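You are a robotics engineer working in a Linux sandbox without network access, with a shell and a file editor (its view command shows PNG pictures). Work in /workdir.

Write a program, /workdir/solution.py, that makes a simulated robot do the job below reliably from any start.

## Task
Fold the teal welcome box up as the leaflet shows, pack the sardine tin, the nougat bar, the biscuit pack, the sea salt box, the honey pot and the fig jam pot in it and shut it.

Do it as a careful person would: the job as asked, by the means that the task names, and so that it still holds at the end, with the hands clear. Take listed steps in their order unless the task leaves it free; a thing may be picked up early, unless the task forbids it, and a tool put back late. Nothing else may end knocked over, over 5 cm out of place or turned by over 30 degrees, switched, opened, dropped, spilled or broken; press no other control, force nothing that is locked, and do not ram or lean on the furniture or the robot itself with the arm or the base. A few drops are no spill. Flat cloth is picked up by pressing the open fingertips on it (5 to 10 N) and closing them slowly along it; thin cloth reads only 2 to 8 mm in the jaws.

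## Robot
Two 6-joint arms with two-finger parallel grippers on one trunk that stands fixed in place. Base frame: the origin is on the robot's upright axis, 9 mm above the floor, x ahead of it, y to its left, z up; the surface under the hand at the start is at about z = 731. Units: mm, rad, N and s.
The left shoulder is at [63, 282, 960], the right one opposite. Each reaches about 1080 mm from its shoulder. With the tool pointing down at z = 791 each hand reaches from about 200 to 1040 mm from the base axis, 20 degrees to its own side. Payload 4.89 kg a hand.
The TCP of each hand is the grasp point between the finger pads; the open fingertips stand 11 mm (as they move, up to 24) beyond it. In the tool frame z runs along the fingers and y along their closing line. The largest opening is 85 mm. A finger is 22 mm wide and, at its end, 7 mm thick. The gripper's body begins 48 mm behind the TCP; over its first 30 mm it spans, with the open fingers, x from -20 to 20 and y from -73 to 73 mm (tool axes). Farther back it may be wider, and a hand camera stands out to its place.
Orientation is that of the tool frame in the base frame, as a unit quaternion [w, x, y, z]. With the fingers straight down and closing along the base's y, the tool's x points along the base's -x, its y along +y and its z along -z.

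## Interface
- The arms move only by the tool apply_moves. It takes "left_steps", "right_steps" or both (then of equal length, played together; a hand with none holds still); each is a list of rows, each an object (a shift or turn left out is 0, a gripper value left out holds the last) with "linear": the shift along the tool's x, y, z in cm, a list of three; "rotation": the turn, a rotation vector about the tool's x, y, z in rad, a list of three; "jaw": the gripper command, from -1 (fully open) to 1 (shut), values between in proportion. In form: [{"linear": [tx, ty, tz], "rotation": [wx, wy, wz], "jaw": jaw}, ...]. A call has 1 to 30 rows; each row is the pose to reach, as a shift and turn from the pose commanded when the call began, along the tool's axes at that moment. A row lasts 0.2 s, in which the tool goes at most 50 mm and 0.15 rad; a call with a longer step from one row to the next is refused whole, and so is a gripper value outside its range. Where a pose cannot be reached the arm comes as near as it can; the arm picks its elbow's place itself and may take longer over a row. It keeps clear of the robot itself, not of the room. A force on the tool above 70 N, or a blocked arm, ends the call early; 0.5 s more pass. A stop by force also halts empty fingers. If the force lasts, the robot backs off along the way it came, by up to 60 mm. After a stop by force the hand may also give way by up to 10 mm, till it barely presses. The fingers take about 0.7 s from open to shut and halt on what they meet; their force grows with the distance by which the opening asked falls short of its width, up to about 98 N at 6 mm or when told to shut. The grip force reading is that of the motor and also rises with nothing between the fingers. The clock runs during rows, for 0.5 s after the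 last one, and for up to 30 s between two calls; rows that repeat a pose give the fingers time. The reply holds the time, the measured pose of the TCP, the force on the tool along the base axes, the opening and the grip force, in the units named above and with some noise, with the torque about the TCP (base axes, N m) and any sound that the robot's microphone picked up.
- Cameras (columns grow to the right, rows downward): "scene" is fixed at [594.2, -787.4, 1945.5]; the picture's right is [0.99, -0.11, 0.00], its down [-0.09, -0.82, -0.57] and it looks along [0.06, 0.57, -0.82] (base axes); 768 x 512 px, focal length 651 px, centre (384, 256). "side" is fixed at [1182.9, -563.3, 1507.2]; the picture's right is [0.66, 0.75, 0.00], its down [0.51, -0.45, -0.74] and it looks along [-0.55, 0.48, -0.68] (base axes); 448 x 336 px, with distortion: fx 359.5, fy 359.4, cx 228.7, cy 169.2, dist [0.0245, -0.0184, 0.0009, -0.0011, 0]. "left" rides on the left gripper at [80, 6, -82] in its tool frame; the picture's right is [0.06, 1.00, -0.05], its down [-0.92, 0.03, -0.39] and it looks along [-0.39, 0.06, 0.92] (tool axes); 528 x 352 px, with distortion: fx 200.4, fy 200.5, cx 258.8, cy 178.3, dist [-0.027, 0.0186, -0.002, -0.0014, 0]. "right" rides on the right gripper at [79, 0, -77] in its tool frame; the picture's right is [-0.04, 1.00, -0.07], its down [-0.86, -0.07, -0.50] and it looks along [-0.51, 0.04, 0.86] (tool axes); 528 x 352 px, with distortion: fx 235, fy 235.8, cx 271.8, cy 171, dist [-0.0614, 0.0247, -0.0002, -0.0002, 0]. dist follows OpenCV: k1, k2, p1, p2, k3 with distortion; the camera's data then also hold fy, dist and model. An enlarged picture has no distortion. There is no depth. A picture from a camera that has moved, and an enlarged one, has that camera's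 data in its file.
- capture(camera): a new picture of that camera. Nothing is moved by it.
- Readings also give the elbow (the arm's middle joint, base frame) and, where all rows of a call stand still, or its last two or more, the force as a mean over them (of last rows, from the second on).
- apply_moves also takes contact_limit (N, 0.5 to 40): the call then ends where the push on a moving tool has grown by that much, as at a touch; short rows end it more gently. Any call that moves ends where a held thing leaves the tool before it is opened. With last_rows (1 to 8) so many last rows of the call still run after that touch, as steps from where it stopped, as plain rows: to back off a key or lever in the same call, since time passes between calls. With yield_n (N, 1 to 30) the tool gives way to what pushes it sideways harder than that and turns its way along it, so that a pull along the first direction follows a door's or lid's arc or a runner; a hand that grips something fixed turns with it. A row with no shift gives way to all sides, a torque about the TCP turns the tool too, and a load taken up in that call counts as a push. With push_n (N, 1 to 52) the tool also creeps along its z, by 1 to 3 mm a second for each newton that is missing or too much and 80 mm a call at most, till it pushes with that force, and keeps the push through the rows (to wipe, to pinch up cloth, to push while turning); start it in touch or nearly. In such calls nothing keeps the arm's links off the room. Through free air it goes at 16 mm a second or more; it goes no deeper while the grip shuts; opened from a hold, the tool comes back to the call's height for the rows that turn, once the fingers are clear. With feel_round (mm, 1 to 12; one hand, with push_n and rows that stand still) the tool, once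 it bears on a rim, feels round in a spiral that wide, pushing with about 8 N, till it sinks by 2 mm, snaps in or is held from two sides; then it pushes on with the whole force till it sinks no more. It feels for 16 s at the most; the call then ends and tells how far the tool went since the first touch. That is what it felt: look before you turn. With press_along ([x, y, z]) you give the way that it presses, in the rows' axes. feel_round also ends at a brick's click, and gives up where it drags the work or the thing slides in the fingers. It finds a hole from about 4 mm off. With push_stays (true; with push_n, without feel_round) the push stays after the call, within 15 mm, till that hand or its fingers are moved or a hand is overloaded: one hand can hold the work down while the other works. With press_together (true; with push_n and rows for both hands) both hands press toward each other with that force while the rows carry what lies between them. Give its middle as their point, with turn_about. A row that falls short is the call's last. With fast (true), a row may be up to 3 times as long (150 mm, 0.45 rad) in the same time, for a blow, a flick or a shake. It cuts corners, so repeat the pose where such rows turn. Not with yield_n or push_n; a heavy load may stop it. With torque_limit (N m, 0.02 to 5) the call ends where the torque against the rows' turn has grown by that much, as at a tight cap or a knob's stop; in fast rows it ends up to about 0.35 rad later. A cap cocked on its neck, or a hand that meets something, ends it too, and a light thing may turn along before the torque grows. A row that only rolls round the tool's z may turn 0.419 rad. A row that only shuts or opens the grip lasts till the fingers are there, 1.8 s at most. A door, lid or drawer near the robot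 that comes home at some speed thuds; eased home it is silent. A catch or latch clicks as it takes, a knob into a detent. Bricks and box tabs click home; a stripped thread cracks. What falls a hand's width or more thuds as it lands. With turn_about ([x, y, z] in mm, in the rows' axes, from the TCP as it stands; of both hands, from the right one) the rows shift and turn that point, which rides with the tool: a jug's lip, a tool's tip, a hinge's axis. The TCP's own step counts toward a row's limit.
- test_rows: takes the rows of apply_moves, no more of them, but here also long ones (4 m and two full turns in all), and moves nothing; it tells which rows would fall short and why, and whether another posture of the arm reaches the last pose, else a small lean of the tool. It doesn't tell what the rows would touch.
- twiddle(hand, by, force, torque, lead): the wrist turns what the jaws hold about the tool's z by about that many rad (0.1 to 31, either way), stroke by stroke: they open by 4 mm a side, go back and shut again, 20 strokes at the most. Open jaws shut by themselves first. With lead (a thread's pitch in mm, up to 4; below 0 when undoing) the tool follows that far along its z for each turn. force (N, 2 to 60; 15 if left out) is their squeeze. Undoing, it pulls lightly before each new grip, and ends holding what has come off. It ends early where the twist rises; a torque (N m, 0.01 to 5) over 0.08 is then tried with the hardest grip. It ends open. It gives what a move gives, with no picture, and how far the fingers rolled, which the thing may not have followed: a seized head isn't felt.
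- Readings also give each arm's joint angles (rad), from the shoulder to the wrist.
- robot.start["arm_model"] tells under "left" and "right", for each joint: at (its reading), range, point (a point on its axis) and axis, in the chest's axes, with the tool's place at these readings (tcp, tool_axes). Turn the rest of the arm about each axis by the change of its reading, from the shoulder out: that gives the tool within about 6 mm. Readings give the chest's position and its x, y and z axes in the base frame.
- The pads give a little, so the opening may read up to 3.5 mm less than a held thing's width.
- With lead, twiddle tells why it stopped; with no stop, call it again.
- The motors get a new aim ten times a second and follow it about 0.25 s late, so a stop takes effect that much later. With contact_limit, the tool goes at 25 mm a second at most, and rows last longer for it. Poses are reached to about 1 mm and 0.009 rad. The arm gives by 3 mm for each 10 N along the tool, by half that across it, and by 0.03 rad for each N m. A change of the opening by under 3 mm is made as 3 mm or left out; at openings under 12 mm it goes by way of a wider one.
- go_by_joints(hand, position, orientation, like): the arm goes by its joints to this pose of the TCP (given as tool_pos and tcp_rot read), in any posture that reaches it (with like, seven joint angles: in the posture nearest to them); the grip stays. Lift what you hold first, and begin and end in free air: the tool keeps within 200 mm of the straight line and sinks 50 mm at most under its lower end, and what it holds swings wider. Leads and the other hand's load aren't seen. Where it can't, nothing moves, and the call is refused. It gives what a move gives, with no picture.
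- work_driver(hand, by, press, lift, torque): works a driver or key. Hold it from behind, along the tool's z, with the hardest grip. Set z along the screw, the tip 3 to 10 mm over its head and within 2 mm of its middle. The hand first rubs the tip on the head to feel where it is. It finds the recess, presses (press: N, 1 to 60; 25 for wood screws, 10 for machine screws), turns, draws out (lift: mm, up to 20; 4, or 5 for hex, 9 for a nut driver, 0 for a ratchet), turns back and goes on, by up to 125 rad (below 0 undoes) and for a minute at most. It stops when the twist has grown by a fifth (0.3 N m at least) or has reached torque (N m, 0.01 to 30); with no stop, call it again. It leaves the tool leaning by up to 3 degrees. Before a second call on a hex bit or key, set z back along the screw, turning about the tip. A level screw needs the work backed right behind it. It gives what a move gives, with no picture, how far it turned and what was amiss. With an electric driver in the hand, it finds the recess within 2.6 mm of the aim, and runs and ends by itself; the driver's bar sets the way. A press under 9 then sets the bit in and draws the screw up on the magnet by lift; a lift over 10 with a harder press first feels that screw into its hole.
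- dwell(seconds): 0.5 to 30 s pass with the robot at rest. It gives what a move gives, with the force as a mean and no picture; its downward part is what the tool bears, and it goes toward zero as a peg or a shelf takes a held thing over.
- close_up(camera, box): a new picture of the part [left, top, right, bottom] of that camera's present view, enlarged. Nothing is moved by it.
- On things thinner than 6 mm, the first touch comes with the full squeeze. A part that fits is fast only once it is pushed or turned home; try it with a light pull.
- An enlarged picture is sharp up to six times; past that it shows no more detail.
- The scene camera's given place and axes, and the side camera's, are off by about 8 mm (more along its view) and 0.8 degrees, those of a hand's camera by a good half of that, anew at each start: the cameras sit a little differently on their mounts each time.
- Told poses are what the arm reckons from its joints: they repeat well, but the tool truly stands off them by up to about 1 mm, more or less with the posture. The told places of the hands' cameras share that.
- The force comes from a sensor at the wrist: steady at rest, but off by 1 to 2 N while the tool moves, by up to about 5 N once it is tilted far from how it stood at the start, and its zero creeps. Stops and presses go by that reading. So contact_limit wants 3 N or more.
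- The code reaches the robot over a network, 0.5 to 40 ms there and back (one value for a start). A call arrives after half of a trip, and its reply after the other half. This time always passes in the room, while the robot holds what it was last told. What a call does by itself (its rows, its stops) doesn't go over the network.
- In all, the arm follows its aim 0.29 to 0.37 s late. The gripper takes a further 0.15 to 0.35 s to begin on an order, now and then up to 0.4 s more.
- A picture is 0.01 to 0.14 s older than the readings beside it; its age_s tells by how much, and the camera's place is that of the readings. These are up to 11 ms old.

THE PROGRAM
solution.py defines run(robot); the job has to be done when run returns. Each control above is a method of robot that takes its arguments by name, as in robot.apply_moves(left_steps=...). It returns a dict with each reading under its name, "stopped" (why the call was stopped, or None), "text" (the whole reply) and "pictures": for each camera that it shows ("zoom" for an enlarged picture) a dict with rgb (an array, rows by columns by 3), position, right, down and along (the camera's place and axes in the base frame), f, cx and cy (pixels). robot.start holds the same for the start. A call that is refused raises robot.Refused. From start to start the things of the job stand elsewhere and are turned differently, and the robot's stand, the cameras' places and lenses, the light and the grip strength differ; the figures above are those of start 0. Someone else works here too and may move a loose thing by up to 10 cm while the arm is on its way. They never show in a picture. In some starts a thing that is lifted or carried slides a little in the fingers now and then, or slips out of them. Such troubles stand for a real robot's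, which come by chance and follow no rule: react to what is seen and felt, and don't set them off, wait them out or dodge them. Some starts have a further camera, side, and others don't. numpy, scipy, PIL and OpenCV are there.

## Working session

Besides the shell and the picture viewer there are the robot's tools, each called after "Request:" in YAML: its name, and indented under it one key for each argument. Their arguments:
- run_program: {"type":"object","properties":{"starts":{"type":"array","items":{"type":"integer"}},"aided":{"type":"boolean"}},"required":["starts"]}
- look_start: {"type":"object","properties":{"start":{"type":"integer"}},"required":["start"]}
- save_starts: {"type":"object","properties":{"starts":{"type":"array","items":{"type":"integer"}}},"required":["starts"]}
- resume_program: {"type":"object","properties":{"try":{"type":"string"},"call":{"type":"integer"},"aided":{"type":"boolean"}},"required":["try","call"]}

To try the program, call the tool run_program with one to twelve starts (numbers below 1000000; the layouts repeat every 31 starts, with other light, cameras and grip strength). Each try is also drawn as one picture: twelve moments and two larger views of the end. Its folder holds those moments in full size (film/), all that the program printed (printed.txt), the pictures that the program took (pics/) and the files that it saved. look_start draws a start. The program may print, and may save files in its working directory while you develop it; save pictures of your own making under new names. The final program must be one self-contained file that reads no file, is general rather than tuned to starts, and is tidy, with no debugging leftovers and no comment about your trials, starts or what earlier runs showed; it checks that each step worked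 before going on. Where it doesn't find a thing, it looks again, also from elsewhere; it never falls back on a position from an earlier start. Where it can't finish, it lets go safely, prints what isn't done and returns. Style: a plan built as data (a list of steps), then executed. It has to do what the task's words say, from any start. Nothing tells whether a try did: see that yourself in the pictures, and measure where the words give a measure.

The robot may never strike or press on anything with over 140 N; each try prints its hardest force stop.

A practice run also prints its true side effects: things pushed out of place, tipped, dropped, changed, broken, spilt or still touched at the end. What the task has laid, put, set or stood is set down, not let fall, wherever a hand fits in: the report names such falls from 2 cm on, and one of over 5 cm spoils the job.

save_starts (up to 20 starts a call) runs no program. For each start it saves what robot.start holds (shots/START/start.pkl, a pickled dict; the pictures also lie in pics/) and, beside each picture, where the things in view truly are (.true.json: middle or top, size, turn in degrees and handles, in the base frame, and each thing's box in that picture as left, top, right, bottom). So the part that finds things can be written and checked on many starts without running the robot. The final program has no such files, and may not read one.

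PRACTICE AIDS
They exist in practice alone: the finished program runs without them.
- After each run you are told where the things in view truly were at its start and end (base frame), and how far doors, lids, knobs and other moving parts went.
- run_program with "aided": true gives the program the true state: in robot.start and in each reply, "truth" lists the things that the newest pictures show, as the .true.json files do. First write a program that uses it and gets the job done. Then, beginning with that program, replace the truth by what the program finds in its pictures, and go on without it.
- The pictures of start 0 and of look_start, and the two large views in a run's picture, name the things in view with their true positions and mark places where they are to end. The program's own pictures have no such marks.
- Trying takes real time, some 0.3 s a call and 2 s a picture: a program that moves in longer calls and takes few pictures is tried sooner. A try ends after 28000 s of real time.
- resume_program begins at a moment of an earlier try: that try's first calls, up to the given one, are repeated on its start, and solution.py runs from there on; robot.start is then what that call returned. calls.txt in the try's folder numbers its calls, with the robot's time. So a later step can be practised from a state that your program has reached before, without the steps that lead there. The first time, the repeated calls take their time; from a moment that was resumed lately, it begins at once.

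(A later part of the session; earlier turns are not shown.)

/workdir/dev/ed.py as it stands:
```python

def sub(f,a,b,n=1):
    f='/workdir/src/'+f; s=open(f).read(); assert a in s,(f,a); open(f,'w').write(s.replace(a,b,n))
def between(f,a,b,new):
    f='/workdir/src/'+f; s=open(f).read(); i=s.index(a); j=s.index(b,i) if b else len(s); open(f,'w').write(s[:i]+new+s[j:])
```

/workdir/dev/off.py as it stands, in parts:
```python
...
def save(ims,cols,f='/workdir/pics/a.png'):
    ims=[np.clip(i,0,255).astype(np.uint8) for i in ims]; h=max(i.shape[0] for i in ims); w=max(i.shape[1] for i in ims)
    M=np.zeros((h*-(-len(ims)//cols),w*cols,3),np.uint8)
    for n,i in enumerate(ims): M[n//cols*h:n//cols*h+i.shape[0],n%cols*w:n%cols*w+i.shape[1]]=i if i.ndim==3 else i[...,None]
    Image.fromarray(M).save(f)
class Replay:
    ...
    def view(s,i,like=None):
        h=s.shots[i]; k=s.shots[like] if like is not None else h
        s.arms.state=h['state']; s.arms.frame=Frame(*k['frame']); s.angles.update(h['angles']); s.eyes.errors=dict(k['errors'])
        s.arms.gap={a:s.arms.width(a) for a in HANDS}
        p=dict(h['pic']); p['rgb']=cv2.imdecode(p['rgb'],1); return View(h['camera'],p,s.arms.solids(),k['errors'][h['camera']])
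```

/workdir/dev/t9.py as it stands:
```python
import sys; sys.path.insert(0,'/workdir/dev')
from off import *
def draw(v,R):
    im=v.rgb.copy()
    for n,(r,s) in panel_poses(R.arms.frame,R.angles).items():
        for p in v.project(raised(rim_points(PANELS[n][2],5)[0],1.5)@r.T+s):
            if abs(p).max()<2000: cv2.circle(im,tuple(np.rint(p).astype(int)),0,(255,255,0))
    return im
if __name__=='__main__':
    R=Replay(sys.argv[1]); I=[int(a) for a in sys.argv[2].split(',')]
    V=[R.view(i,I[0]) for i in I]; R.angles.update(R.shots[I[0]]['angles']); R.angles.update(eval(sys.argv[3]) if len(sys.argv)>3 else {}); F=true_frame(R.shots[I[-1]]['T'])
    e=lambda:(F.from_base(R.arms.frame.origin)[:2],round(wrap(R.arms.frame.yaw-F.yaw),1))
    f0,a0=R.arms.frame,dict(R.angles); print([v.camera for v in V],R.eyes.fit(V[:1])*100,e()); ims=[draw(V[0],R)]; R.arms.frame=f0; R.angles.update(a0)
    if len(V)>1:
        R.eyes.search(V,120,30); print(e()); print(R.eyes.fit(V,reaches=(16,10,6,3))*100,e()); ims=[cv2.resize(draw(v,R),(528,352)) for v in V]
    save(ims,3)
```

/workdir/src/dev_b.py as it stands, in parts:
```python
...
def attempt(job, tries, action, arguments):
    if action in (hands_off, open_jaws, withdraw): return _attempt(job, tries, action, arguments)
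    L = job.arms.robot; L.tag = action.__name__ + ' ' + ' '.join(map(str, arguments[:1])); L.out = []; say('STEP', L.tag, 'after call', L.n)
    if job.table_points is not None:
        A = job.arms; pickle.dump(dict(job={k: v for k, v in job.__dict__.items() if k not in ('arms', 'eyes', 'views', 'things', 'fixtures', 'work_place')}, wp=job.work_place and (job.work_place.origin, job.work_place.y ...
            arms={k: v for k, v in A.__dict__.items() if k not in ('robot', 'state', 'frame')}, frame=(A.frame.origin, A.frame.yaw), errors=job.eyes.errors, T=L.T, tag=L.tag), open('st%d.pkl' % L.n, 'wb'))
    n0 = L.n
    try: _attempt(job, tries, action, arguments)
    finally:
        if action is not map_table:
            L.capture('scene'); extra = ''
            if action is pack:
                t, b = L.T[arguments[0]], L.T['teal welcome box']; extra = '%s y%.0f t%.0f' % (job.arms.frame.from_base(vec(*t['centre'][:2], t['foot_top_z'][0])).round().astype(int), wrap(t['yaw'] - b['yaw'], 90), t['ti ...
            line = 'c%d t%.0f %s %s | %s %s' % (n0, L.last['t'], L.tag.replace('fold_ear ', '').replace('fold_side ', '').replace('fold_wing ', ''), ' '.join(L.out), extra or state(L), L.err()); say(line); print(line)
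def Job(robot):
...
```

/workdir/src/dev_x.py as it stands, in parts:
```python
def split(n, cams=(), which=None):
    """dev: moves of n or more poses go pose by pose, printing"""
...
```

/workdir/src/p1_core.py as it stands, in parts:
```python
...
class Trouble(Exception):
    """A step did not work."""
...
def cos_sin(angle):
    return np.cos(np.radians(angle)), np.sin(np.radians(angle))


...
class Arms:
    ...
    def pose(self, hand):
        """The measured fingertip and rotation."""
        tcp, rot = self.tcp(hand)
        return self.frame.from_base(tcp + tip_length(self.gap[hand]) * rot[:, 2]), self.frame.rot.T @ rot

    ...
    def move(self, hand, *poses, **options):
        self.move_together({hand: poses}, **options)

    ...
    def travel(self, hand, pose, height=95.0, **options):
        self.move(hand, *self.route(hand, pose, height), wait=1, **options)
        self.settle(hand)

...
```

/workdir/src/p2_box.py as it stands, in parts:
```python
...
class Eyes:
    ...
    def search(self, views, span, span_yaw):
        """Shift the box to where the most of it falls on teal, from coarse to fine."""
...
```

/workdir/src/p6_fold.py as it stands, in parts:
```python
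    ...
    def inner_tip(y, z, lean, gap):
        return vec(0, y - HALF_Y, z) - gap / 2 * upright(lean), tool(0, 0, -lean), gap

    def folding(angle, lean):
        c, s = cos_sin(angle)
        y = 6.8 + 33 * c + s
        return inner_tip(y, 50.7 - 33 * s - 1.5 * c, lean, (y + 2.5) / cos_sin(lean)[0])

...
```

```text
truly, at the start (base frame, mm): teal welcome box middle [826.0, -82.0, 741.0], turned 136.0 degrees; sardine tin middle [749.0, -461.0, 750.0], turned 32.0 degrees; teal welcome box inside top [824.0, -83.0, 742.0], turned 136.0 degrees; nougat bar middle [659.0, -557.0, 751.0], turned 23.0 degrees; biscuit pack middle [801.0, 197.0, 755.0], turned 145.0 degrees; sea salt box middle [861.0, 263.0, 755.0], turned -89.0 degrees; honey pot middle [1051.0, 257.0, 758.0], turned 176.0 degrees; fig jam pot middle [750.0, -650.0, 758.0], turned 122.0 degrees; teal welcome box lid flap middle [604.0, -311.0, 741.0], turned to 0.0 degrees (shut 90.0, open 0.0); teal welcome box right lid wing middle [592.0, -163.0, 741.0], turned to 0.0 degrees (shut 90.0, open 0.0); teal welcome box lid middle [674.0, -238.0, 741.0], turned to 0.0 degrees (shut 90.0, open 0.0); teal welcome box left lid wing middle [752.0, -317.0, 741.0], turned to 0.0 degrees (shut 90.0, open 0.0); teal welcome box right back ear middle [662.0, -77.0, 741.0], turned to 0.0 degrees (shut 90.0, open 0.0); teal welcome box right side middle [739.0, 2.0, 741.0], turned to 0.0 degrees (shut 90.0, open 0.0); teal welcome box back wall middle [748.0, -162.0, 741.0], turned to -0.0 degrees (shut 90.0, open 0.0); teal welcome box right front ear middle [817.0, 83.0, 741.0], turned to -0.0 degrees (shut 90.0, open 0.0)
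truly, at the end (base frame, mm): teal welcome box middle [775.0, -35.0, 741.0], turned 163.0 degrees; sardine tin middle [749.0, -461.0, 750.0], turned 32.0 degrees; teal welcome box inside top [775.0, -36.0, 742.0], turned 163.0 degrees; nougat bar middle [659.0, -557.0, 751.0], turned 23.0 degrees; biscuit pack middle [786.0, 227.0, 755.0], turned 165.0 degrees; sea salt box middle [861.0, 263.0, 755.0], turned -89.0 degrees; honey pot middle [1051.0, 257.0, 758.0], turned 176.0 degrees; fig jam pot middle [750.0, -650.0, 758.0], turned 122.0 degrees; teal welcome box lid flap middle [684.0, -340.0, 756.0], turned to 0.7 degrees (shut 90.0, open 0.0); teal welcome box right lid wing middle [606.0, -214.0, 750.0], turned to 1.4 degrees (shut 90.0, open 0.0); teal welcome box lid middle [713.0, -243.0, 749.0], turned to -0.7 degrees (shut 90.0, open 0.0); teal welcome box left lid wing middle [819.0, -277.0, 749.0], turned to 0.0 degrees (shut 90.0, open 0.0)
truly, parts that move: teal welcome box lid flap turns from 90 (shut) to 0 (open) degrees: 0 at the start, 0 to 0.7 on the way, 0.7 at the end; teal welcome box right lid wing turns from 90 (shut) to 0 (open) degrees: 0 at the start, 0 to 1.4 on the way, 1.4 at the end; teal welcome box lid turns from 90 (shut) to 0 (open) degrees: 0 at the start, -0.7 to 0 on the way, -0.7 at the end; teal welcome box left lid wing turns from 90 (shut) to 0 (open) degrees: 0 at the start, 0 to 0 on the way, 0 at the end; teal welcome box right back ear turns from 90 (shut) to 0 (open) degrees: 0 at the start, -51 to 0 on the way, -28.2 at the end; teal welcome box right side turns from 90 (shut) to 0 (open) degrees: 0 at the start, 0 to 153.6 on the way, 91.7 at the end; teal welcome box back wall turns from 90 (shut) to 0 (open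) degrees: -0 at the start, -0 to 22.2 on the way, 4.1 at the end; teal welcome box right front ear turns from 90 (shut) to 0 (open) degrees: -0 at the start, -51 to 112.2 on the way, 86.1 at the end
c0 t46 find_blank   |  e1,1,-0
c22 t92 make_room   |  e1,1,-0
c44 t137 near side NS=89/86 | NS86 NFE-28 NBE-28 e1,1,0
c72 t160 draw_closer   | NS86 NFE-28 e1,-0,-0
c82 t200 far side FS=89/88 | FS88 FFE-32 FBE-32 NS86 NFE-28 e1,1,0
c107 t229 far front ear FFE=86/85 | FS81 FFE85 FBE-32 NBE-28 e0,-0,-0
c123 t243 near front ear NFE=84/84 | FS81 FBE-32 NS75 NFE84 NBE-28 e0,-0,-0
c129 t272 raise_front  FW=43/43 WT=46/36 | FW43 WT36 IW2 FS88 FBE-32 NS87 NBE-28 e0,1,-0
Trying again: stopped in row 4 (right hand): the force on the tool passed its limit at 99 N (the readings are from after the stop); the commanded pose is now the measured one.
Trying again: the inner wall's tabs did not click home.
c140 t424 roll_front   | FW89 WT38 IW121 BW22 FS92 FFE90 NS92 NFE90 e1,3,1
Stopped: the inner wall's tabs did not click home. Not done: roll the inner wall over the ears; turn the far back ear in; turn the near back ear in; raise the back wall; take the lid up; fold the far wing in; fold the near wing in; fold the flap; pack the sardine tin; pack the nougat bar; pack the biscuit pack; pack the sea salt box; pack the honey pot; pack the fig jam pot; shut the lid; leave the box clear of the table's edge.

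start 1: the program ran to its end; ended at 907 s after 458 calls; force stops 0; side effects: none; picture: runs/056_start1/film.png
truly, at the start (base frame, mm): teal welcome box middle [829.0, -92.0, 733.0], turned 148.0 degrees; sardine tin middle [986.0, 96.0, 743.0], turned 2.0 degrees; teal welcome box inside top [828.0, -93.0, 735.0], turned 148.0 degrees; nougat bar middle [752.0, -493.0, 744.0], turned -93.0 degrees; biscuit pack middle [956.0, -416.0, 748.0], turned -106.0 degrees; sea salt box middle [795.0, 147.0, 748.0], turned -81.0 degrees; honey pot middle [650.0, -486.0, 751.0], turned 134.0 degrees; fig jam pot middle [793.0, 305.0, 751.0], turned -52.0 degrees; teal welcome box right front ear middle [787.0, 68.0, 733.0], turned to -0.0 degrees (shut 90.0, open 0.0); teal welcome box lid flap middle [658.0, -361.0, 733.0], turned to 0.0 degrees (shut 90.0, open 0.0); teal welcome box right side middle [726.0, -27.0, 733.0], turned to 0.0 degrees (shut 90.0, open 0.0); teal welcome box lid middle [713.0, -275.0, 733.0], turned to 0.0 degrees (shut 90.0, open 0.0); teal welcome box left lid wing middle [805.0, -337.0, 733.0], turned to 0.0 degrees (shut 90.0, open 0.0); teal welcome box right lid wing middle [617.0, -219.0, 733.0], turned to 0.0 degrees (shut 90.0, open 0.0); teal welcome box inner wall middle [918.0, 49.0, 733.0], turned to -0.0 degrees (shut 90.0, open 0.0); teal welcome box wall top middle [903.0, 26.0, 733.0], turned to -0.0 degrees (shut 90.0, open 0.0)
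truly, at the end (base frame, mm): teal welcome box middle [764.0, -65.0, 733.0], turned 167.0 degrees; sardine tin middle [813.0, -43.0, 746.0], turned -13.0 degrees; teal welcome box inside top [763.0, -67.0, 735.0], turned 167.0 degrees; nougat bar middle [772.0, -130.0, 747.0], turned -13.0 degrees; biscuit pack middle [723.0, -23.0, 751.0], turned 167.0 degrees; sea salt box middle [701.0, -89.0, 751.0], turned -103.0 degrees; honey pot middle [812.0, -98.0, 754.0], turned -149.0 degrees; fig jam pot middle [755.0, -83.0, 754.0], turned -93.0 degrees; teal welcome box right back ear middle [678.0, -131.0, 758.0], turned to 89.6 degrees (shut 90.0, open 0.0)
truly, parts that move: teal welcome box right front ear turns from 90 (shut) to 0 (open) degrees: -0 at the start, -59.3 to 113 on the way, 89.6 at the end; teal welcome box lid flap turns from 90 (shut) to 0 (open) degrees: 0 at the start, -1.2 to 116 on the way, 90.4 at the end; teal welcome box right side turns from 90 (shut) to 0 (open) degrees: 0 at the start, 0 to 155.8 on the way, 89.1 at the end; teal welcome box lid turns from 90 (shut) to 0 (open) degrees: 0 at the start, -0.1 to 89.7 on the way, 89.7 at the end; teal welcome box left lid wing turns from 90 (shut) to 0 (open) degrees: 0 at the start, 0 to 107.6 on the way, 89.9 at the end; teal welcome box right lid wing turns from 90 (shut) to 0 (open) degrees: 0 at the start, 0 to 103.8 on the way, 87.7 at the end; teal welcome box inner wall turns from 90 (shut) to 0 (open) degrees: -0 at the start, -0 to 108.9 on the way, 98.4 at the end; teal welcome box wall top turns from 90 (shut) to 0 (open) degrees: -0 at the start, -0 to 97.3 on the way, 80.6 at the end
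c0 t45 find_blank   |  e0,-0,-0
c21 t100 make_room   |  e0,-0,-0
c46 t144 near side NS=89/87 | NS87 NFE-31 NBE-32 e1,-1,-0
c73 t168 draw_closer   | NS87 NFE-31 e-0,-0,0
c83 t208 far side FS=90/88 | FS88 FFE-33 FBE-34 NS87 NFE-31 e-0,1,0
c107 t238 far front ear FFE=84/84 | FS81 FFE84 FBE-33 NS87 NBE-31 e-0,-1,0
c123 t251 near front ear NFE=84/83 | FS81 FBE-33 NS78 NFE83 NBE-32 e-0,-1,0
c129 t281 raise_front  FW=43/43 WT=46/31 | FW43 WT31 IW9 FS87 FBE-33 NS86 NBE-32 e-0,0,0
c140 t319 roll_front   | FW90 WT81 IW98 FS90 FFE90 NS89 NFE90 e-0,0,0
c162 t350 far back ear FBE=86/85 | FW90 WT81 IW98 FS90 FFE90 FBE85 NS89 NFE90 e-0,1,0
c178 t364 near back ear NBE=86/84 | FW90 WT81 IW98 FS90 FFE90 NS89 NFE90 NBE84 e-0,1,0
c184 t388 raise_back  BW=16/? lid=17/? | FW90 WT81 IW98 flap1 FS89 FFE90 NS89 NFE90 e-0,1,0
c192 t416 take_lid   | FW90 WT81 IW98 lid25 FFE90 NS89 NFE90 e0,-0,0
c206 t462 far wing farW=78/81 farW=84/86 farW=89/90 | BW64 lid26 FS89 FBE87 farW90 NBE87 e1,-3,0
c226 t481 near wing nearW=88/84 | WT81 BW64 lid25 farW90 NS89 NBE87 nearW84 e1,-4,0
c234 t513 fold_flap  BW=16/? lid=17/? flap=58/60 | FW90 WT81 IW98 flap60 FS89 FFE90 NS89 NFE90 e-1,-0,0
c252 t559 pack sardine tin  | [-43 -31   3] y0 t0 e-0,-1,0
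Trying again: the box is not seen clearly.
c278 t662 pack nougat bar  | [-23  63   3] y0 t0 e-0,-0,0
c335 t706 pack biscuit pack  | [ 49 -32   3] y0 t0 e-0,-0,1
c358 t755 pack sea salt box  | [56 39  3] y0 t0 e-0,-0,0
c383 t800 pack honey pot  | [-55  22   3] y-45 t0 e0,1,1
c407 t849 pack fig jam pot  | [ 3 20  3] y11 t0 e1,-1,0
c433 t903 shut_lid  lid=98/90 flap=90/90 | FW90 WT81 IW98 lid90 flap90 NS89 NFE90 nearW88 e-1,0,0
c456 t903 push_back   | FW90 WT81 IW98 lid90 flap90 NS89 NFE90 nearW88 e-1,0,0
The box is folded, packed and shut.

start 5: the program ran to its end; ended at 510 s after 239 calls; force stops 0; side effects: none; picture: runs/056_start5/film.png
truly, at the start (base frame, mm): teal welcome box middle [798.0, 41.0, 742.0], turned 169.0 degrees; sardine tin middle [810.0, -365.0, 753.0], turned -141.0 degrees; teal welcome box inside top [797.0, 39.0, 744.0], turned 169.0 degrees; nougat bar middle [700.0, -348.0, 752.0], turned -55.0 degrees; biscuit pack middle [795.0, -507.0, 755.0], turned -29.0 degrees; sea salt box middle [732.0, 326.0, 759.0], turned -52.0 degrees; honey pot middle [947.0, 237.0, 761.0], turned 71.0 degrees; fig jam pot middle [739.0, 406.0, 761.0], turned 61.0 degrees; teal welcome box right lid wing middle [646.0, -153.0, 742.0], turned to 0.0 degrees (shut 90.0, open 0.0); teal welcome box lid flap middle [735.0, -272.0, 742.0], turned to 0.0 degrees (shut 90.0, open 0.0); teal welcome box lid middle [755.0, -172.0, 742.0], turned to 0.0 degrees (shut 90.0, open 0.0); teal welcome box right back ear middle [657.0, -44.0, 742.0], turned to 0.0 degrees (shut 90.0, open 0.0); teal welcome box back wall middle [776.0, -68.0, 742.0], turned to -0.0 degrees (shut 90.0, open 0.0); teal welcome box left lid wing middle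 [863.0, -197.0, 742.0], turned to 0.0 degrees (shut 90.0, open 0.0); teal welcome box right front ear middle [701.0, 175.0, 742.0], turned to -0.0 degrees (shut 90.0, open 0.0); teal welcome box right side middle [679.0, 65.0, 742.0], turned to 0.0 degrees (shut 90.0, open 0.0)
truly, at the end (base frame, mm): teal welcome box middle [776.0, 38.0, 742.0], turned 149.0 degrees; sardine tin middle [810.0, -365.0, 753.0], turned -141.0 degrees; teal welcome box inside top [775.0, 37.0, 744.0], turned 149.0 degrees; nougat bar middle [700.0, -348.0, 752.0], turned -55.0 degrees; biscuit pack middle [795.0, -507.0, 755.0], turned -29.0 degrees; sea salt box middle [732.0, 326.0, 759.0], turned -52.0 degrees; honey pot middle [947.0, 237.0, 761.0], turned 71.0 degrees; fig jam pot middle [739.0, 406.0, 761.0], turned 61.0 degrees; teal welcome box lid flap middle [636.0, -194.0, 882.0], turned to 0.6 degrees (shut 90.0, open 0.0); teal welcome box left lid wing middle [760.0, -166.0, 835.0], turned to 91.0 degrees (shut 90.0, open 0.0); teal welcome box lid middle [677.0, -127.0, 818.0], turned to 8.8 degrees (shut 90.0, open 0.0); teal welcome box right lid wing middle [604.0, -72.0, 835.0], turned to 95.0 degrees (shut 90.0, open 0.0)
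truly, parts that move: teal welcome box right lid wing turns from 90 (shut) to 0 (open) degrees: 0 at the start, 0 to 147.5 on the way, 95 at the end; teal welcome box lid flap turns from 90 (shut) to 0 (open) degrees: 0 at the start, -1 to 2.4 on the way, 0.6 at the end; teal welcome box lid turns from 90 (shut) to 0 (open) degrees: 0 at the start, 0 to 27.5 on the way, 8.8 at the end; teal welcome box right back ear turns from 90 (shut) to 0 (open) degrees: 0 at the start, -59.7 to 116.4 on the way, 87.7 at the end; teal welcome box back wall turns from 90 (shut) to 0 (open) degrees: -0 at the start, -0.1 to 67.1 on the way, 67.1 at the end; teal welcome box left lid wing turns from 90 (shut) to 0 (open) degrees: 0 at the start, 0 to 128.3 on the way, 91 at the end; teal welcome box right front ear turns from 90 (shut) to 0 (open) degrees: -0 at the start, -59.8 to 112.4 on the way, 89.6 at the end; teal welcome box right side turns from 90 (shut) to 0 (open) degrees: 0 at the start, 0 to 156.3 on the way, 88.7 at the end
c0 t45 find_blank   |  e0,0,-0
c21 t45 make_room   |  e0,0,-0
c22 t94 near side NS=89/87 | NS87 NFE-32 NBE-32 e1,-0,-0
c47 t116 draw_closer   | NS87 NFE-32 e-0,-1,-0
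c57 t158 far side FS=89/88 | FS88 FFE-32 FBE-32 NS87 NFE-32 e0,1,-0
c82 t188 far front ear FFE=84/84 | FS81 FFE84 FBE-32 NS87 NBE-32 e0,-0,-0
c98 t201 near front ear NFE=83/83 | FS81 FBE-32 NS76 NFE83 NBE-32 e0,-0,-0
c104 t231 raise_front  FW=43/43 WT=46/32 | FW43 WT32 IW7 FS87 FBE-32 NS86 NBE-32 e0,1,-0
c115 t267 roll_front   | FW90 WT81 IW98 FS90 FFE90 NS90 NFE90 e0,1,-0
c135 t299 far back ear FBE=88/84 | FW90 WT81 IW98 FS90 FFE90 FBE84 NS90 NFE90 e0,1,-0
c151 t312 near back ear NBE=88/84 | FW90 WT81 IW98 FS90 FFE90 NS90 NFE90 NBE84 e0,1,-0
c157 t335 raise_back  BW=16/? lid=17/? | FW90 WT81 IW98 flap1 FS89 FFE90 NS89 NFE90 e0,1,-0
c165 t362 take_lid   | FW90 WT81 IW98 lid24 FFE90 NS89 NFE90 e1,-2,-0
c179 t408 far wing farW=78/82 farW=84/88 farW=88/91 | BW65 lid24 FS89 FBE88 farW91 NBE88 e3,-3,1
Trying again: the near wing does not stay in.
c199 t503 near wing nearW=74/85 nearW=74/89 nearW=74/93 nearW=74/93 nearW=74/94 nearW=74/95 | WT81 BW66 lid24 farW91 NS89 NBE88 nearW95 e2,-5,-0
Stopped: the near wing does not stay in. Not done: fold the near wing in; fold the flap; pack the sardine tin; pack the nougat bar; pack the biscuit pack; pack the sea salt box; pack the honey pot; pack the fig jam pot; shut the lid; leave the box clear of the table's edge.

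start 22: the program ran to its end; ended at 589 s after 298 calls; force stops 0; side effects: none; picture: runs/056_start22/film.png
truly, at the start (base frame, mm): teal welcome box middle [816.0, -71.0, 744.0], turned 154.0 degrees; sardine tin middle [879.0, -403.0, 753.0], turned -174.0 degrees; teal welcome box inside top [815.0, -72.0, 745.0], turned 154.0 degrees; nougat bar middle [862.0, 201.0, 754.0], turned -107.0 degrees; biscuit pack middle [846.0, -617.0, 757.0], turned 32.0 degrees; sea salt box middle [753.0, 232.0, 760.0], turned 8.0 degrees; honey pot middle [831.0, 361.0, 761.0], turned 23.0 degrees; fig jam pot middle [772.0, -512.0, 761.0], turned -26.0 degrees; teal welcome box lid flap middle [678.0, -358.0, 744.0], turned to 0.0 degrees (shut 90.0, open 0.0); teal welcome box right lid wing middle [621.0, -221.0, 744.0], turned to 0.0 degrees (shut 90.0, open 0.0); teal welcome box lid middle [722.0, -266.0, 744.0], turned to 0.0 degrees (shut 90.0, open 0.0); teal welcome box left lid wing middle [821.0, -317.0, 744.0], turned to 0.0 degrees (shut 90.0, open 0.0); teal welcome box back wall middle [768.0, -171.0, 744.0], turned to -0.0 degrees (shut 90.0, open 0.0); teal welcome box right back ear middle [659.0, -118.0, 744.0], turned to 0.0 degrees (shut 90.0, open 0.0); teal welcome box left back ear middle [877.0, -223.0, 744.0], turned to 0.0 degrees (shut 90.0, open 0.0)
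truly, at the end (base frame, mm): teal welcome box middle [787.0, -2.0, 744.0], turned 163.0 degrees; sardine tin middle [879.0, -403.0, 753.0], turned -174.0 degrees; teal welcome box inside top [786.0, -4.0, 745.0], turned 163.0 degrees; nougat bar middle [862.0, 201.0, 754.0], turned -107.0 degrees; biscuit pack middle [846.0, -617.0, 757.0], turned 32.0 degrees; sea salt box middle [753.0, 232.0, 760.0], turned 8.0 degrees; honey pot middle [831.0, 361.0, 761.0], turned 23.0 degrees; fig jam pot middle [772.0, -512.0, 761.0], turned -26.0 degrees; teal welcome box lid flap middle [711.0, -245.0, 903.0], turned to 1.4 degrees (shut 90.0, open 0.0); teal welcome box right lid wing middle [649.0, -141.0, 845.0], turned to 94.0 degrees (shut 90.0, open 0.0); teal welcome box lid middle [732.0, -178.0, 829.0], turned to 13.2 degrees (shut 90.0, open 0.0); teal welcome box left lid wing middle [823.0, -195.0, 845.0], turned to 91.0 degrees (shut 90.0, open 0.0)
truly, parts that move: teal welcome box lid flap turns from 90 (shut) to 0 (open) degrees: 0 at the start, -0.9 to 2.4 on the way, 1.4 at the end; teal welcome box right lid wing turns from 90 (shut) to 0 (open) degrees: 0 at the start, 0 to 139.1 on the way, 94 at the end; teal welcome box lid turns from 90 (shut) to 0 (open) degrees: 0 at the start, -0.1 to 35.2 on the way, 13.2 at the end; teal welcome box left lid wing turns from 90 (shut) to 0 (open) degrees: 0 at the start, 0 to 110.1 on the way, 91 at the end; teal welcome box back wall turns from 90 (shut) to 0 (open) degrees: -0 at the start, -0 to 63.8 on the way, 51.7 at the end; teal welcome box right back ear turns from 90 (shut) to 0 (open) degrees: 0 at the start, -73.3 to 115.5 on the way, 87.2 at the end; teal welcome box left back ear turns from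 90 (shut) to 0 (open) degrees: 0 at the start, -62.1 to 117.8 on the way, 87.1 at the end; teal welcome box right side turns from 90 (shut) to 0 (open) degrees: 0 at the start, 0 to 159.5 on the way, 90.1 at the end
c0 t45 find_blank   |  e0,0,0
c22 t45 make_room   |  e0,0,0
Trying again: the near side does not stay up.
c23 t188 near side NS=76/86 NS=76/88 NS=76/92 NS=76/94 NS=95/94 | NS94 NFE-39 NBE-39 e1,-1,-0
c105 t210 draw_closer   | NS90 NFE-39 e-1,-1,0
c115 t250 far side FS=88/87 | FS87 FFE-31 FBE-31 NS90 NFE-39 e-0,-0,1
c140 t279 far front ear FFE=86/85 | FS80 FFE85 FBE-31 NS90 NBE-39 e-1,-2,-0
c156 t292 near front ear NFE=86/85 | FS80 FBE-31 NS83 NFE85 NBE-39 e-1,-2,-0
c162 t322 raise_front  FW=43/42 WT=46/38 | FW42 WT38 IW3 FS87 FBE-31 NS89 NBE-39 e-1,-1,-0
c173 t356 roll_front   | FW90 WT81 IW98 FS89 FFE90 NS90 NFE90 e0,-0,-0
c194 t386 far back ear FBE=88/86 | FW90 WT81 IW98 FS89 FFE90 FBE86 NS90 NFE90 e-2,0,-1
c210 t399 near back ear NBE=84/84 | FW90 WT81 IW98 FS89 FFE90 NS90 NFE90 NBE84 e-2,0,-1
c216 t422 raise_back  BW=13/? lid=21/? | FW90 WT81 IW98 flap1 FS89 FFE90 NS90 NFE90 e-1,1,-1
c224 t448 take_lid   | FW90 WT81 IW98 lid25 FFE90 NS90 NFE90 e1,-3,0
c238 t493 far wing farW=80/82 farW=84/87 farW=89/91 | BW61 lid29 FS89 FBE87 farW91 NBE88 e2,-1,0
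Trying again: the near wing does not stay in.
c258 t581 near wing nearW=66/84 nearW=66/89 nearW=66/92 nearW=66/93 nearW=66/93 nearW=66/94 | WT81 BW60 lid29 farW91 NS90 NBE88 nearW94 e2,-1,0
Stopped: the near wing does not stay in. Not done: fold the near wing in; fold the flap; pack the sardine tin; pack the nougat bar; pack the biscuit pack; pack the sea salt box; pack the honey pot; pack the fig jam pot; shut the lid; leave the box clear of the table's edge.

start 24: the program ran to its end; ended at 961 s after 496 calls; force stops 0; side effects: welcome nougat broken; welcome biscuits broken; picture: runs/056_start24/film.png
truly, at the start (base frame, mm): teal welcome box middle [814.0, 162.0, 748.0], turned 176.0 degrees; sardine tin middle [811.0, 483.0, 757.0], turned 103.0 degrees; teal welcome box inside top [814.0, 160.0, 749.0], turned 176.0 degrees; nougat bar middle [813.0, -259.0, 757.0], turned 79.0 degrees; biscuit pack middle [704.0, -193.0, 761.0], turned -22.0 degrees; sea salt box middle [901.0, 437.0, 763.0], turned -5.0 degrees; honey pot middle [711.0, -373.0, 764.0], turned -128.0 degrees; fig jam pot middle [916.0, 529.0, 764.0], turned 157.0 degrees; teal welcome box right lid wing middle [688.0, -51.0, 748.0], turned to 0.0 degrees (shut 90.0, open 0.0); teal welcome box lid flap middle [793.0, -156.0, 748.0], turned to 0.0 degrees (shut 90.0, open 0.0); teal welcome box right back ear middle [686.0, 59.0, 748.0], turned to 0.0 degrees (shut 90.0, open 0.0); teal welcome box lid middle [799.0, -55.0, 748.0], turned to 0.0 degrees (shut 90.0, open 0.0); teal welcome box back wall middle [806.0, 51.0, 748.0], turned to -0.0 degrees (shut 90.0, open 0.0); teal welcome box right side middle [693.0, 170.0, 748.0], turned to 0.0 degrees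 (shut 90.0, open 0.0); teal welcome box left lid wing middle [910.0, -65.0, 748.0], turned to 0.0 degrees (shut 90.0, open 0.0); teal welcome box left back ear middle [927.0, 43.0, 748.0], turned to 0.0 degrees (shut 90.0, open 0.0)
truly, at the end (base frame, mm): teal welcome box middle [800.0, 140.0, 748.0], turned -176.0 degrees; sardine tin middle [841.0, 176.0, 760.0], turned -175.0 degrees; teal welcome box inside top [800.0, 139.0, 749.0], turned -176.0 degrees; nougat bar middle [840.0, 77.0, 760.0], turned 4.0 degrees; biscuit pack middle [745.0, 171.0, 764.0], turned 4.0 degrees; sea salt box middle [747.0, 100.0, 766.0], turned 4.0 degrees; honey pot middle [857.0, 118.0, 767.0], turned -71.0 degrees; fig jam pot middle [798.0, 114.0, 767.0], turned -158.0 degrees; teal welcome box right front ear middle [726.0, 219.0, 773.0], turned to 89.6 degrees (shut 90.0, open 0.0); teal welcome box wall top middle [794.0, 224.0, 797.0], turned to 80.8 degrees (shut 90.0, open 0.0); teal welcome box front wall middle [793.0, 227.0, 772.0], turned to 89.5 degrees (shut 90.0, open 0.0); teal welcome box lid flap middle [794.0, 216.0, 777.0], turned to 90.1 degrees (shut 90.0, open 0.0); teal welcome box inner wall middle [794.0, 220.0, 774.0], turned to 98.3 degrees (shut 90.0, open 0.0); teal welcome box right lid wing middle [707.0, 132.0, 778.0], turned to 87.7 degrees (shut 90.0, open 0.0)
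truly, parts that move: teal welcome box right lid wing turns from 90 (shut) to 0 (open) degrees: 0 at the start, 0 to 102.8 on the way, 87.7 at the end; teal welcome box lid flap turns from 90 (shut) to 0 (open) degrees: 0 at the start, -1.6 to 114.9 on the way, 90.1 at the end; teal welcome box right back ear turns from 90 (shut) to 0 (open) degrees: 0 at the start, -62 to 115.9 on the way, 89.6 at the end; teal welcome box lid turns from 90 (shut) to 0 (open) degrees: 0 at the start, 0 to 90.1 on the way, 90.1 at the end; teal welcome box back wall turns from 90 (shut) to 0 (open) degrees: -0 at the start, -0 to 90.5 on the way, 89.9 at the end; teal welcome box right side turns from 90 (shut) to 0 (open) degrees: 0 at the start, 0 to 157.1 on the way, 89.1 at the end; teal welcome box left lid wing turns from 90 (shut) to 0 (open) degrees: 0 at the start, 0 to 145 on the way, 89.7 at the end; teal welcome box left back ear turns from 90 (shut) to 0 (open) degrees: 0 at the start, -57.6 to 115 on the way, 88.4 at the end
c0 t46 find_blank   |  e1,0,0
c22 t191 make_room   |  e1,0,0
c90 t232 near side NS=89/87 | NS87 NFE-33 NBE-33 e2,1,0
c115 t254 draw_closer   | NS87 NFE-33 e2,-0,0
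c125 t296 far side FS=89/87 | FS87 FFE-31 FBE-31 NS87 NBE-33 e0,-0,-1
c150 t309 far front ear FFE=86/85 | FS81 FFE85 FBE-31 NS87 NBE-33 e0,-0,-1
c156 t322 near front ear NFE=86/84 | FS81 FBE-31 NS81 NFE84 NBE-33 e0,-0,-1
c162 t351 raise_front  FW=43/42 WT=46/38 | FW42 WT38 IW3 FS88 FBE-31 NS88 NBE-33 e1,1,-1
c173 t389 roll_front   | FW90 WT81 IW98 FS89 FFE90 NS89 NFE90 e1,1,-1
c195 t419 far back ear FBE=88/86 | FW90 WT81 IW98 FS89 FFE90 FBE86 NS89 NFE90 e-1,-1,-1
c211 t432 near back ear NBE=86/84 | FW90 WT81 IW98 FS89 FFE90 NS89 NFE90 NBE84 e-1,-1,-1
c217 t455 raise_back  BW=13/? lid=21/? | FW90 WT81 IW98 flap1 FS89 FFE90 NS89 NFE90 e-1,-1,-1
c225 t480 take_lid   | FW90 WT81 IW98 lid25 FFE90 NS89 NFE90 e2,-4,0
c239 t513 far wing farW=84/85 farW=90/90 | BW64 lid26 FS89 FBE87 farW90 NBE87 e2,-5,0
c253 t532 near wing nearW=88/85 | WT81 BW65 lid25 farW90 NS89 NBE88 nearW85 e2,-5,0
c261 t564 fold_flap  BW=25/? lid=5/? flap=56/57 | FW90 WT81 IW98 flap57 FS89 FFE90 NS89 NFE90 e-0,-0,-0
c280 t611 pack sardine tin  | [-45 -33   4] y0 t0 e1,-0,0
Trying again: it slipped out of the fingers.
c307 t706 pack nougat bar  | [-36  65   4] y0 t0 e0,0,0
c359 t759 pack biscuit pack  | [ 51 -35   4] y0 t0 e1,0,0
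c386 t797 pack sea salt box  | [54 37  4] y0 t0 e1,-0,-0
c409 t849 pack honey pot  | [-55  27   4] y15 t0 e-1,-0,-0
c435 t894 pack fig jam pot  | [ 1 25  4] y18 t0 e2,1,0
c462 t945 shut_lid  lid=98/90 flap=90/90 | FW90 WT81 IW98 lid90 flap90 NS89 NFE90 nearW88 e-0,1,-0
c485 t957 push_back  lid=94/90 flap=90/90 | FW90 WT81 IW98 lid90 flap90 NS89 NFE90 nearW88 e2,-1,0
The box is folded, packed and shut.

start 16: the program ran to its end; ended at 51 s after 23 calls; force stops 0; side effects: none; picture: runs/056_start16/film.png
truly, at the start (base frame, mm): teal welcome box middle [736.0, -135.0, 736.0], turned 176.0 degrees; sardine tin middle [601.0, -516.0, 746.0], turned -57.0 degrees; teal welcome box inside top [736.0, -136.0, 738.0], turned 176.0 degrees; nougat bar middle [803.0, 115.0, 747.0], turned -80.0 degrees; biscuit pack middle [680.0, 99.0, 750.0], turned -136.0 degrees; sea salt box middle [625.0, -715.0, 751.0], turned 103.0 degrees; honey pot middle [674.0, 240.0, 752.0], turned -146.0 degrees; fig jam pot middle [797.0, -654.0, 752.0], turned -18.0 degrees; teal welcome box right front ear middle [624.0, -14.0, 736.0], turned to -0.0 degrees (shut 90.0, open 0.0); teal welcome box inner wall middle [749.0, 31.0, 736.0], turned to -0.0 degrees (shut 90.0, open 0.0); teal welcome box wall top middle [747.0, 4.0, 736.0], turned to -0.0 degrees (shut 90.0, open 0.0); teal welcome box front wall middle [745.0, -24.0, 736.0], turned to -0.0 degrees (shut 90.0, open 0.0); teal welcome box right side middle [616.0, -126.0, 736.0], turned to 0.0 degrees (shut 90.0, open 0.0); teal welcome box right lid wing middle [609.0, -346.0, 736.0], turned to 0.0 degrees (shut 90.0, open 0.0); teal welcome box left front ear middle [865.0, -31.0, 736.0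], turned to -0.0 degrees (shut 90.0, open 0.0); teal welcome box lid flap middle [713.0, -453.0, 736.0], turned to 0.0 degrees (shut 90.0, open 0.0)
truly, at the end (base frame, mm): teal welcome box middle [736.0, -135.0, 736.0], turned 176.0 degrees; sardine tin middle [601.0, -516.0, 746.0], turned -57.0 degrees; teal welcome box inside top [736.0, -136.0, 738.0], turned 176.0 degrees; nougat bar middle [803.0, 115.0, 747.0], turned -80.0 degrees; biscuit pack middle [680.0, 99.0, 750.0], turned -136.0 degrees; sea salt box middle [625.0, -715.0, 751.0], turned 103.0 degrees; honey pot middle [674.0, 240.0, 752.0], turned -146.0 degrees; fig jam pot middle [797.0, -654.0, 752.0], turned -18.0 degrees; teal welcome box lid flap middle [713.0, -453.0, 736.0], turned to -0.0 degrees (shut 90.0, open 0.0); teal welcome box left lid wing middle [831.0, -363.0, 736.0], turned to 0.0 degrees (shut 90.0, open 0.0); teal welcome box lid middle [720.0, -351.0, 736.0], turned to -0.0 degrees (shut 90.0, open 0.0); box leaflet middle [1005.0, -315.0, 867.0], turned -96.0 degrees; teal welcome box right lid wing middle [610.0, -346.0, 736.0], turned to 0.0 degrees (shut 90.0, open 0.0); teal welcome box left back ear middle [849.0, -254.0, 736.0], turned to 0.0 degrees (shut 90.0, open 0.0)
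truly, parts that move: teal welcome box right front ear turns from 90 (shut) to 0 (open) degrees: -0 at the start, -0 to -0 on the way, -0 at the end; teal welcome box inner wall turns from 90 (shut) to 0 (open) degrees: -0 at the start, -0 to -0 on the way, -0 at the end; teal welcome box wall top turns from 90 (shut) to 0 (open) degrees: -0 at the start, -0 to -0 on the way, -0 at the end; teal welcome box front wall turns from 90 (shut) to 0 (open) degrees: -0 at the start, -0 to -0 on the way, 0 at the end; teal welcome box right side turns from 90 (shut) to 0 (open) degrees: 0 at the start, 0 to 0 on the way, 0 at the end; teal welcome box right lid wing turns from 90 (shut) to 0 (open) degrees: 0 at the start, 0 to 0 on the way, 0 at the end; teal welcome box left front ear turns from 90 (shut) to 0 (open) degrees: -0 at the start, -0 to -0 on the way, -0 at the end; teal welcome box lid flap turns from 90 (shut) to 0 (open) degrees: 0 at the start, 0 to 0 on the way, -0 at the end
c0 t45 find_blank   |  e-1,-0,-0
ing.frame.origin] if sureness else []), *places]):
  File "solution.py", line 1025, in find_near
    view = look_at(job, point + 20 * Z)
  File "solution.py", line 1000, in look_at
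    return job.look(hand)
  File "solution.py", line 867, in look
    view.colours = colour_maps(view, self.table_points)
  File "solution.py", line 718, in colour_maps
    pixels = view.project(table_points[~view.hidden(table_points)])
  File "solution.py", line 510, in hidden
    depth = cast(self.place, points.reshape(-1, 3) - self.place, self.hands)[0]
AttributeError: 'NoneType' object has no attribute 'reshape'
```

```bash
cd /workdir; sed -i 's/; say(line); print(line)/; say(line)/' src/dev_b.py; for s in 0 29; do grep "STEP roll_front" -A14 runs/056_start$s/full.txt | sed 's/ [FN]BE-..//g; s/stops so far.*N stopped/STOP/; s/(the readings.*//' | cut -c1-170; done
```

```text
STEP roll_front  after call 104
  c105 t208 l [  -0.5 -184.7   46.5] e [-0.5 -0.2 -0. ] F [ 1.  -1.3  1. ] w13.7/0 FW42 WT34 IW6 FS87 NS87
  c106 t210 l [   0.2 -154.9   51.3] e [ 0.2 -0.1  0.1] F [ 1.4 -1.9  0.7] w46.8/0 FW44 WT34 IW6 FS87 FFE84 NS87 NFE85
  c107 t214 l [  0.1 -68.3  39.9] e [ 0.1 -0.5  2.6] F [ 1.5 -3.1  6.6] w47.3/2 FW91 WT72 IW23 FS87 FFE94 NS87 NFE94
  c108 t216 l [ -0.  -68.3  34.4] e [-0.   0.   2.9] F [ 0.7 -2.2  6.7] w44.8/2 FW91 WT86 IW24 FS89 FFE94 NS89 NFE94
  c109 t218 l [  0.2 -69.9  31.4] e [ 0.2 -0.1  4.7] F [ 1.8 -3.9 11. ] w39.5/3 FW91 WT90 IW33 FS89 FFE94 NS89 NFE94
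  c110 t219 l [ -0.1 -72.7  28. ] e [-0.1 -0.3  5.2] F [ 3.  -4.2 12.8] w31.6/3 FW91 WT96 IW42 FS90 FFE93 NS90 NFE93
  c111 t220 l [ -0.  -73.8  25.9] e [-0.   0.7  4.6] F [ 0.2 -1.2  9.8] w29.7/3 FW91 WT98 IW48 FS90 FFE92 NS90 NFE92
  c112 t222 l [  0.2 -72.7  21.5] e [ 0.2 -0.9  6.5] F [ 2.3 -5.7 14.6] w33.9/7 FW90 WT98 IW52 FS90 FFE90 NS90 NFE90
  c113 t224 l [  0.3 -69.8  11.4] e [ 0.3 -1.6  6.9] F [ 4.9 -6.9 17.6] w41.2/8 FW90 WT98 IW56 FS90 FFE90 NS90 NFE90
  c114 t225 l [  0.  -71.2  11.1] e [0.  1.1 6.6] F [ 2.5 -5.8 15.3] w38.1/79 FW90 WT99 IW58 FS90 FFE90 NS90 NFE90
  c115 t227 l [  0.2 -72.2  11.3] e [0.2 3.1 6.8] F [ 1.7  1.3 12.7] w36.7/84 FW89 WT98 IW60 FS90 FFE90 NS90 NFE90
  c116 t229 l [  0.1 -72.5  11.1] e [0.1 4.7 6.6] F [ 3.   4.  13.6] w36.1/79 FW89 WT98 IW62 FS90 FFE90 NS90 NFE90
  c117 t230 l [  0.2 -72.7  11.2] e [0.2 6.6 6.7] F [ 2.9  8.6 11.1] w35.3/73 FW89 WT96 IW64 FS90 FFE90 NS90 NFE90
  c118 t231 l [  0.4 -77.9  17.3] e [ 0.4  3.4 12.8] F [ 6.8  2.3 26.1] w20.7/60 FW89 WT95 IW66 FS90 FFE90 NS90 NFE90
STEP roll_front  after call 140
  c141 t274 l [  -0.2 -184.7   46.6] e [-0.2 -0.2  0.1] F [-0.3  0.4 -0.5] w14.0/0 FW43 WT36 IW2 FS88 NS87
  c142 t276 l [   0.3 -154.8   51.6] e [0.3 0.1 0.3] F [-0.4 -0.8 -0.4] w46.8/0 FW45 WT36 IW2 FS88 FFE85 NS87 NFE84
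  c143 t280 l [  0.9 -68.3  40.5] e [ 0.9 -0.4  3.2] F [-1.2 -2.1  4.7] w47.6/2 FW91 WT77 IW13 FS88 FFE93 NS88 NFE96
  c144 t282 l [  0.8 -68.3  35.3] e [ 0.8 -0.   3.8] F [ 2.2 -1.2  5.6] w45.6/1 FW91 WT90 IW14 FS89 FFE93 NS89 NFE94
  c145 t283 l [  1. -69.  31.] e [1.  0.8 4.3] F [ 2.7 -1.3  6.7] w41.7/2 FW91 WT97 IW19 FS90 FFE93 NS90 NFE94
  c146 t284 l [  0.9 -71.7  27.7] e [0.9 0.6 5. ] F [ 3.3 -1.8  8.8] w35.1/3 FW91 WT98 IW32 FS90 FFE92 NS90 NFE92
  c147 t286 l [  0.7 -74.   25.8] e [0.7 0.5 4.5] F [ 2.  -1.1  7.5] w30.0/3 FW90 WT99 IW44 FS90 FFE91 NS90 NFE92
  c148 t287 l [  0.3 -72.4  22.2] e [ 0.3 -0.7  7.2] F [ 3.6 -3.3 13.7] w34.7/5 FW90 WT98 IW48 FS90 FFE90 NS90 NFE90
  c149 t290 l [  0.5 -70.1  11.3] e [ 0.5 -1.8  6.8] F [ 3.8 -4.6 14.4] w42.5/6 FW90 WT98 IW54 FS90 FFE90 NS90 NFE90
  c150 t292 l [  0.2 -71.7  11.1] e [0.2 0.6 6.6] F [ 1.2 -1.7 11.1] w37.8/24 FW90 WT98 IW58 FS90 FFE90 NS90 NFE90
  c151 t294 l [  0.2 -72.4  11.4] e [0.2 2.9 6.9] F [ 0.8  3.9 12.2] w37.1/41 FW90 WT98 IW59 FS90 FFE90 NS90 NFE90
  c152 t296 l [  0.5 -73.   11.7] e [0.5 4.2 7.2] F [-1.   4.5 10.4] w35.1/43 FW89 WT98 IW60 FS90 FFE90 NS90 NFE90
  c153 t297 l [  0.3 -73.7  12. ] e [0.3 5.6 7.5] F [ 2.8  7.3 13.8] w33.9/38 FW89 WT98 IW60 FS90 FFE90 NS90 NFE90
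  c154 t298 l [  0.3 -78.4  17.3] e [ 0.3  2.9 12.8] F [ 4.9  3.2 23.9] w21.1/37 FW89 WT97 IW62 FS90 FFE90 NS90 NFE90
```

```bash
cd /workdir && for s in 19 1 5 22 24; do grep "STEP roll_front" -A20 runs/056_start$s/full.txt | tail -18 | python3 -c "
import sys,re
print($s,' '.join('%.0f/%s'%(float(re.search(r'F \[(.*?)\]',l).group(1).split()[2]),re.search(r'w[\d.]+/(\d+)',l).group(1))+('*' if 'click' in l else '') for l in sys.stdin if ' F [' in l))"; done; grep "STEP roll_front" -A50 runs/056_start0/full.txt | tail -36 | sed 's/ [FN]BE-..//g; s/stops so far.*N stopped/STOP/; s/stops so far.*N//; s/(the readings.*//; s/ e \[[^]]*\]//; s/FS.*NFE..//' | cut -c1-120 | sed -n '1,3p;14,36p'
```

```text
19 7/2 8/2 4/1 4/2 4/1 2/2 2/2 0/3 0/4 -0/10 -0/18 -1/24 -1/4 -1/0 0/51 10/51 14/51* -1/51
1 8/2 8/2 8/2 4/1 4/0 7/2 2/1 1/8 0/5 0/3 1/8 0/12 0/8 0/0 0/69 8/69* 0/69
5 5/2 5/2 6/2 4/1 4/1 6/2 4/2 2/6 0/5 0/20 -0/19 -0/18 0/18 0/0 -0/68 8/67* -0/67
22 6/1 6/2 8/2 7/2 6/1 5/1 2/1 0/12 0/3 -0/2 0/5 -0/4 -0/6 -1/0 0/70 11/70* -0/70
24 5/1 6/2 9/4 8/2 8/2 11/4 3/2 3/29 2/22 -3/2 -1/2 -1/3 -1/16 -1/0 -1/44 8/44* -1/44
  c119 t232 l [  0.3 -78.3  17.3] F [ 3.4  6.8 28.2] w19.9/92 FW89 WT91 IW70 
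  c120 t235 l [  0.1 -79.5  18. ] F [ 5.1  2.  26.3] w17.6/40 FW89 WT83 IW83 
  c121 t237 l [  2.1 -78.1  46.5] F [ -4.1   3.7 -27.2] w12.3/66 FW90 WT70 IW106 BW8 
  c135 t255 r [-0.1 50.8  3.1] F [15.4 -0.5 47.8] w0.0/68 FW90 WT75 IW104 FS92 NS92
  c136 t256 r [-0.2 50.7  3.2] F [ 1.3 -1.7 50.4] w0.0/68 FW90 WT75 IW104 FS92 NS92
  c138 t260 l [   0.7 -184.9   46. ] F [ 1.1 -1.6  1.1] w13.7/0 FW90 WT76 IW103 FS92 NS91
  c139 t261 l [  -0.1 -154.9   51.6] F [ 1.1 -2.   0.6] w46.8/0 FW90 WT76 IW103 
  c140 t265 l [ -0.5 -67.3  38.1] F [ 1.1 -1.7  0.9] w46.8/0 FW90 WT76 IW103 
  c141 t267 l [ -0.6 -67.9  31.9] F [ 1.2 -1.3  0.8] w46.8/0 FW90 WT76 IW103 
  c142 t268 l [ -0.1 -68.8  27.4] F [ 0.8 -0.9  0.9] w40.9/0 FW90 WT76 IW103 
  c143 t270 l [ -0.5 -71.8  23.8] F [ 0.6 -0.6  0.6] w33.9/0 FW90 WT76 IW102 
  c144 t271 l [  0.  -74.   22.4] F [ 0.  -0.2  0.3] w28.8/0 FW90 WT76 IW102 
  c145 t273 l [ -0.  -71.1  16. ] F [ 0.  -0.2  0.6] w32.8/0 FW90 WT76 IW102 
  c146 t275 l [ -0.3 -67.6   5.2] F [-0.5 -0.8  0.5] w40.0/0 FW90 WT77 IW102 
  c147 t276 l [ -0.2 -71.8   5.3] F [ 0.1 -0.4  0.1] w31.6/0 FW90 WT77 IW102 
  c148 t277 l [ -0.7 -74.6   4.7] F [-0.1 -0.1  0.3] w25.5/0 FW90 WT77 IW102 
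  c149 t279 l [ -0.7 -76.7   5.3] F [-0.1  0.1 -0.1] w21.6/0 FW90 WT77 IW102 
  c150 t280 l [ -0.3 -79.    5.2] F [ 0.  -0.2  0. ] w17.6/0 FW90 WT77 IW102 
  c151 t281 l [ -0.3 -80.8   5.1] F [0.  0.1 0.2] w13.7/0 FW90 WT77 IW102 
  c152 t282 l [  0.1 -81.7   4.9] F [0.9 2.8 0.4] w9.2/1 FW90 WT77 IW103 
  c153 t284 l [ -0.3 -82.5   6. ] F [ 0.3 -0.   0.6] w14.3/0 FW90 WT77 IW102 
  c154 t286 l [ -0.7 -76.4  60.8] F [ 0.2 -0.6  0.5] w0.0/72 FW90 WT77 IW102 
  c155 t287 l [  0.7 -75.6  51.7] F [ 4.4 -0.3 12.9] w0.0/71 FW90 WT81 IW98  heard: click, click
  c156 t288 l [  0.6 -76.2  90. ] F [ 0.1 -0.   0.3] w0.0/71 FW90 WT81 IW98 
c104 t288 roll_front   | FW90 WT81 IW98  e1,-3,0
STEP fold_ear far back ear after call 157
```

```bash
cd /workdir && cat > /tmp/e1.py <<'EOF'
exec(open('/workdir/dev/ed.py').read())
F='p6_fold.py'
between(F,'''    def folding(angle, lean):''','''    arms.travel("left", inner_tip(-92''','''    def folding(angle, radius, lean):
        c, s = cos_sin(angle)
        y = 6.8 + radius * c + s
        return inner_tip(y, 50.7 - radius * s - 1.5 * c, lean, (y + 2.5) / cos_sin(lean)[0])

''')
between(F,'''    for angle, lean in ((15, 24)''','''    arms.move("left", inner_tip(10, 5, 0, 14)''','''    for point in ((15, 31, 27), (30, 30, 24), (45, 29, 20), (56, 28, 17), (41, 33, 17), (40, 42, 15), (42, 49, 10)):
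        arms.move("left", folding(*point), step=3, wait=1)
    arms.move("left", inner_tip(43, 4.5, 0, 45), step=3, wait=1)
    if arms.pose("left")[0][2] > 8:
        arms.move("left", inner_tip(43, 45, 0, 50), inner_tip(0, 100, 0, 70), step=10)
        raise Trouble("the finger does not slide over the inner wall's edge")
    # With the pad on the wall's lower edge, friction lifts the tabs over the floor; they drop in once the pinch eases.
    for y in (37, 30, 24, 20, 16, 12, 7):
        arms.move("left", inner_tip(y, 4.5, 0, y + 1.5), step=3, wait=2)
''')
EOF
python3 /tmp/e1.py
cat > dev/t11.py <<'EOF'
import sys; sys.path.insert(0,'/workdir/dev')
from t9 import *
# dir:tag:k:panel  -> picture, teal map
ims=[]
for a in sys.argv[1:]:
    d,tag,k=a.split(':'); R=Replay(d); i=[i for i,h in enumerate(R.shots) if tag in h['tag'] and h['camera']!='scene'][int(k)]; v=R.view(i)
    ims+=[cv2.resize(x,(444,296),interpolation=cv2.INTER_AREA) for x in (draw(v,R),v.teal*255)]; print(i)
save(ims,4 if len(ims)>4 else 2)
EOF
python3 dev/t11.py "056_start19:near wing:0" "056_start22:near side:2"
```

```text
43
13
```

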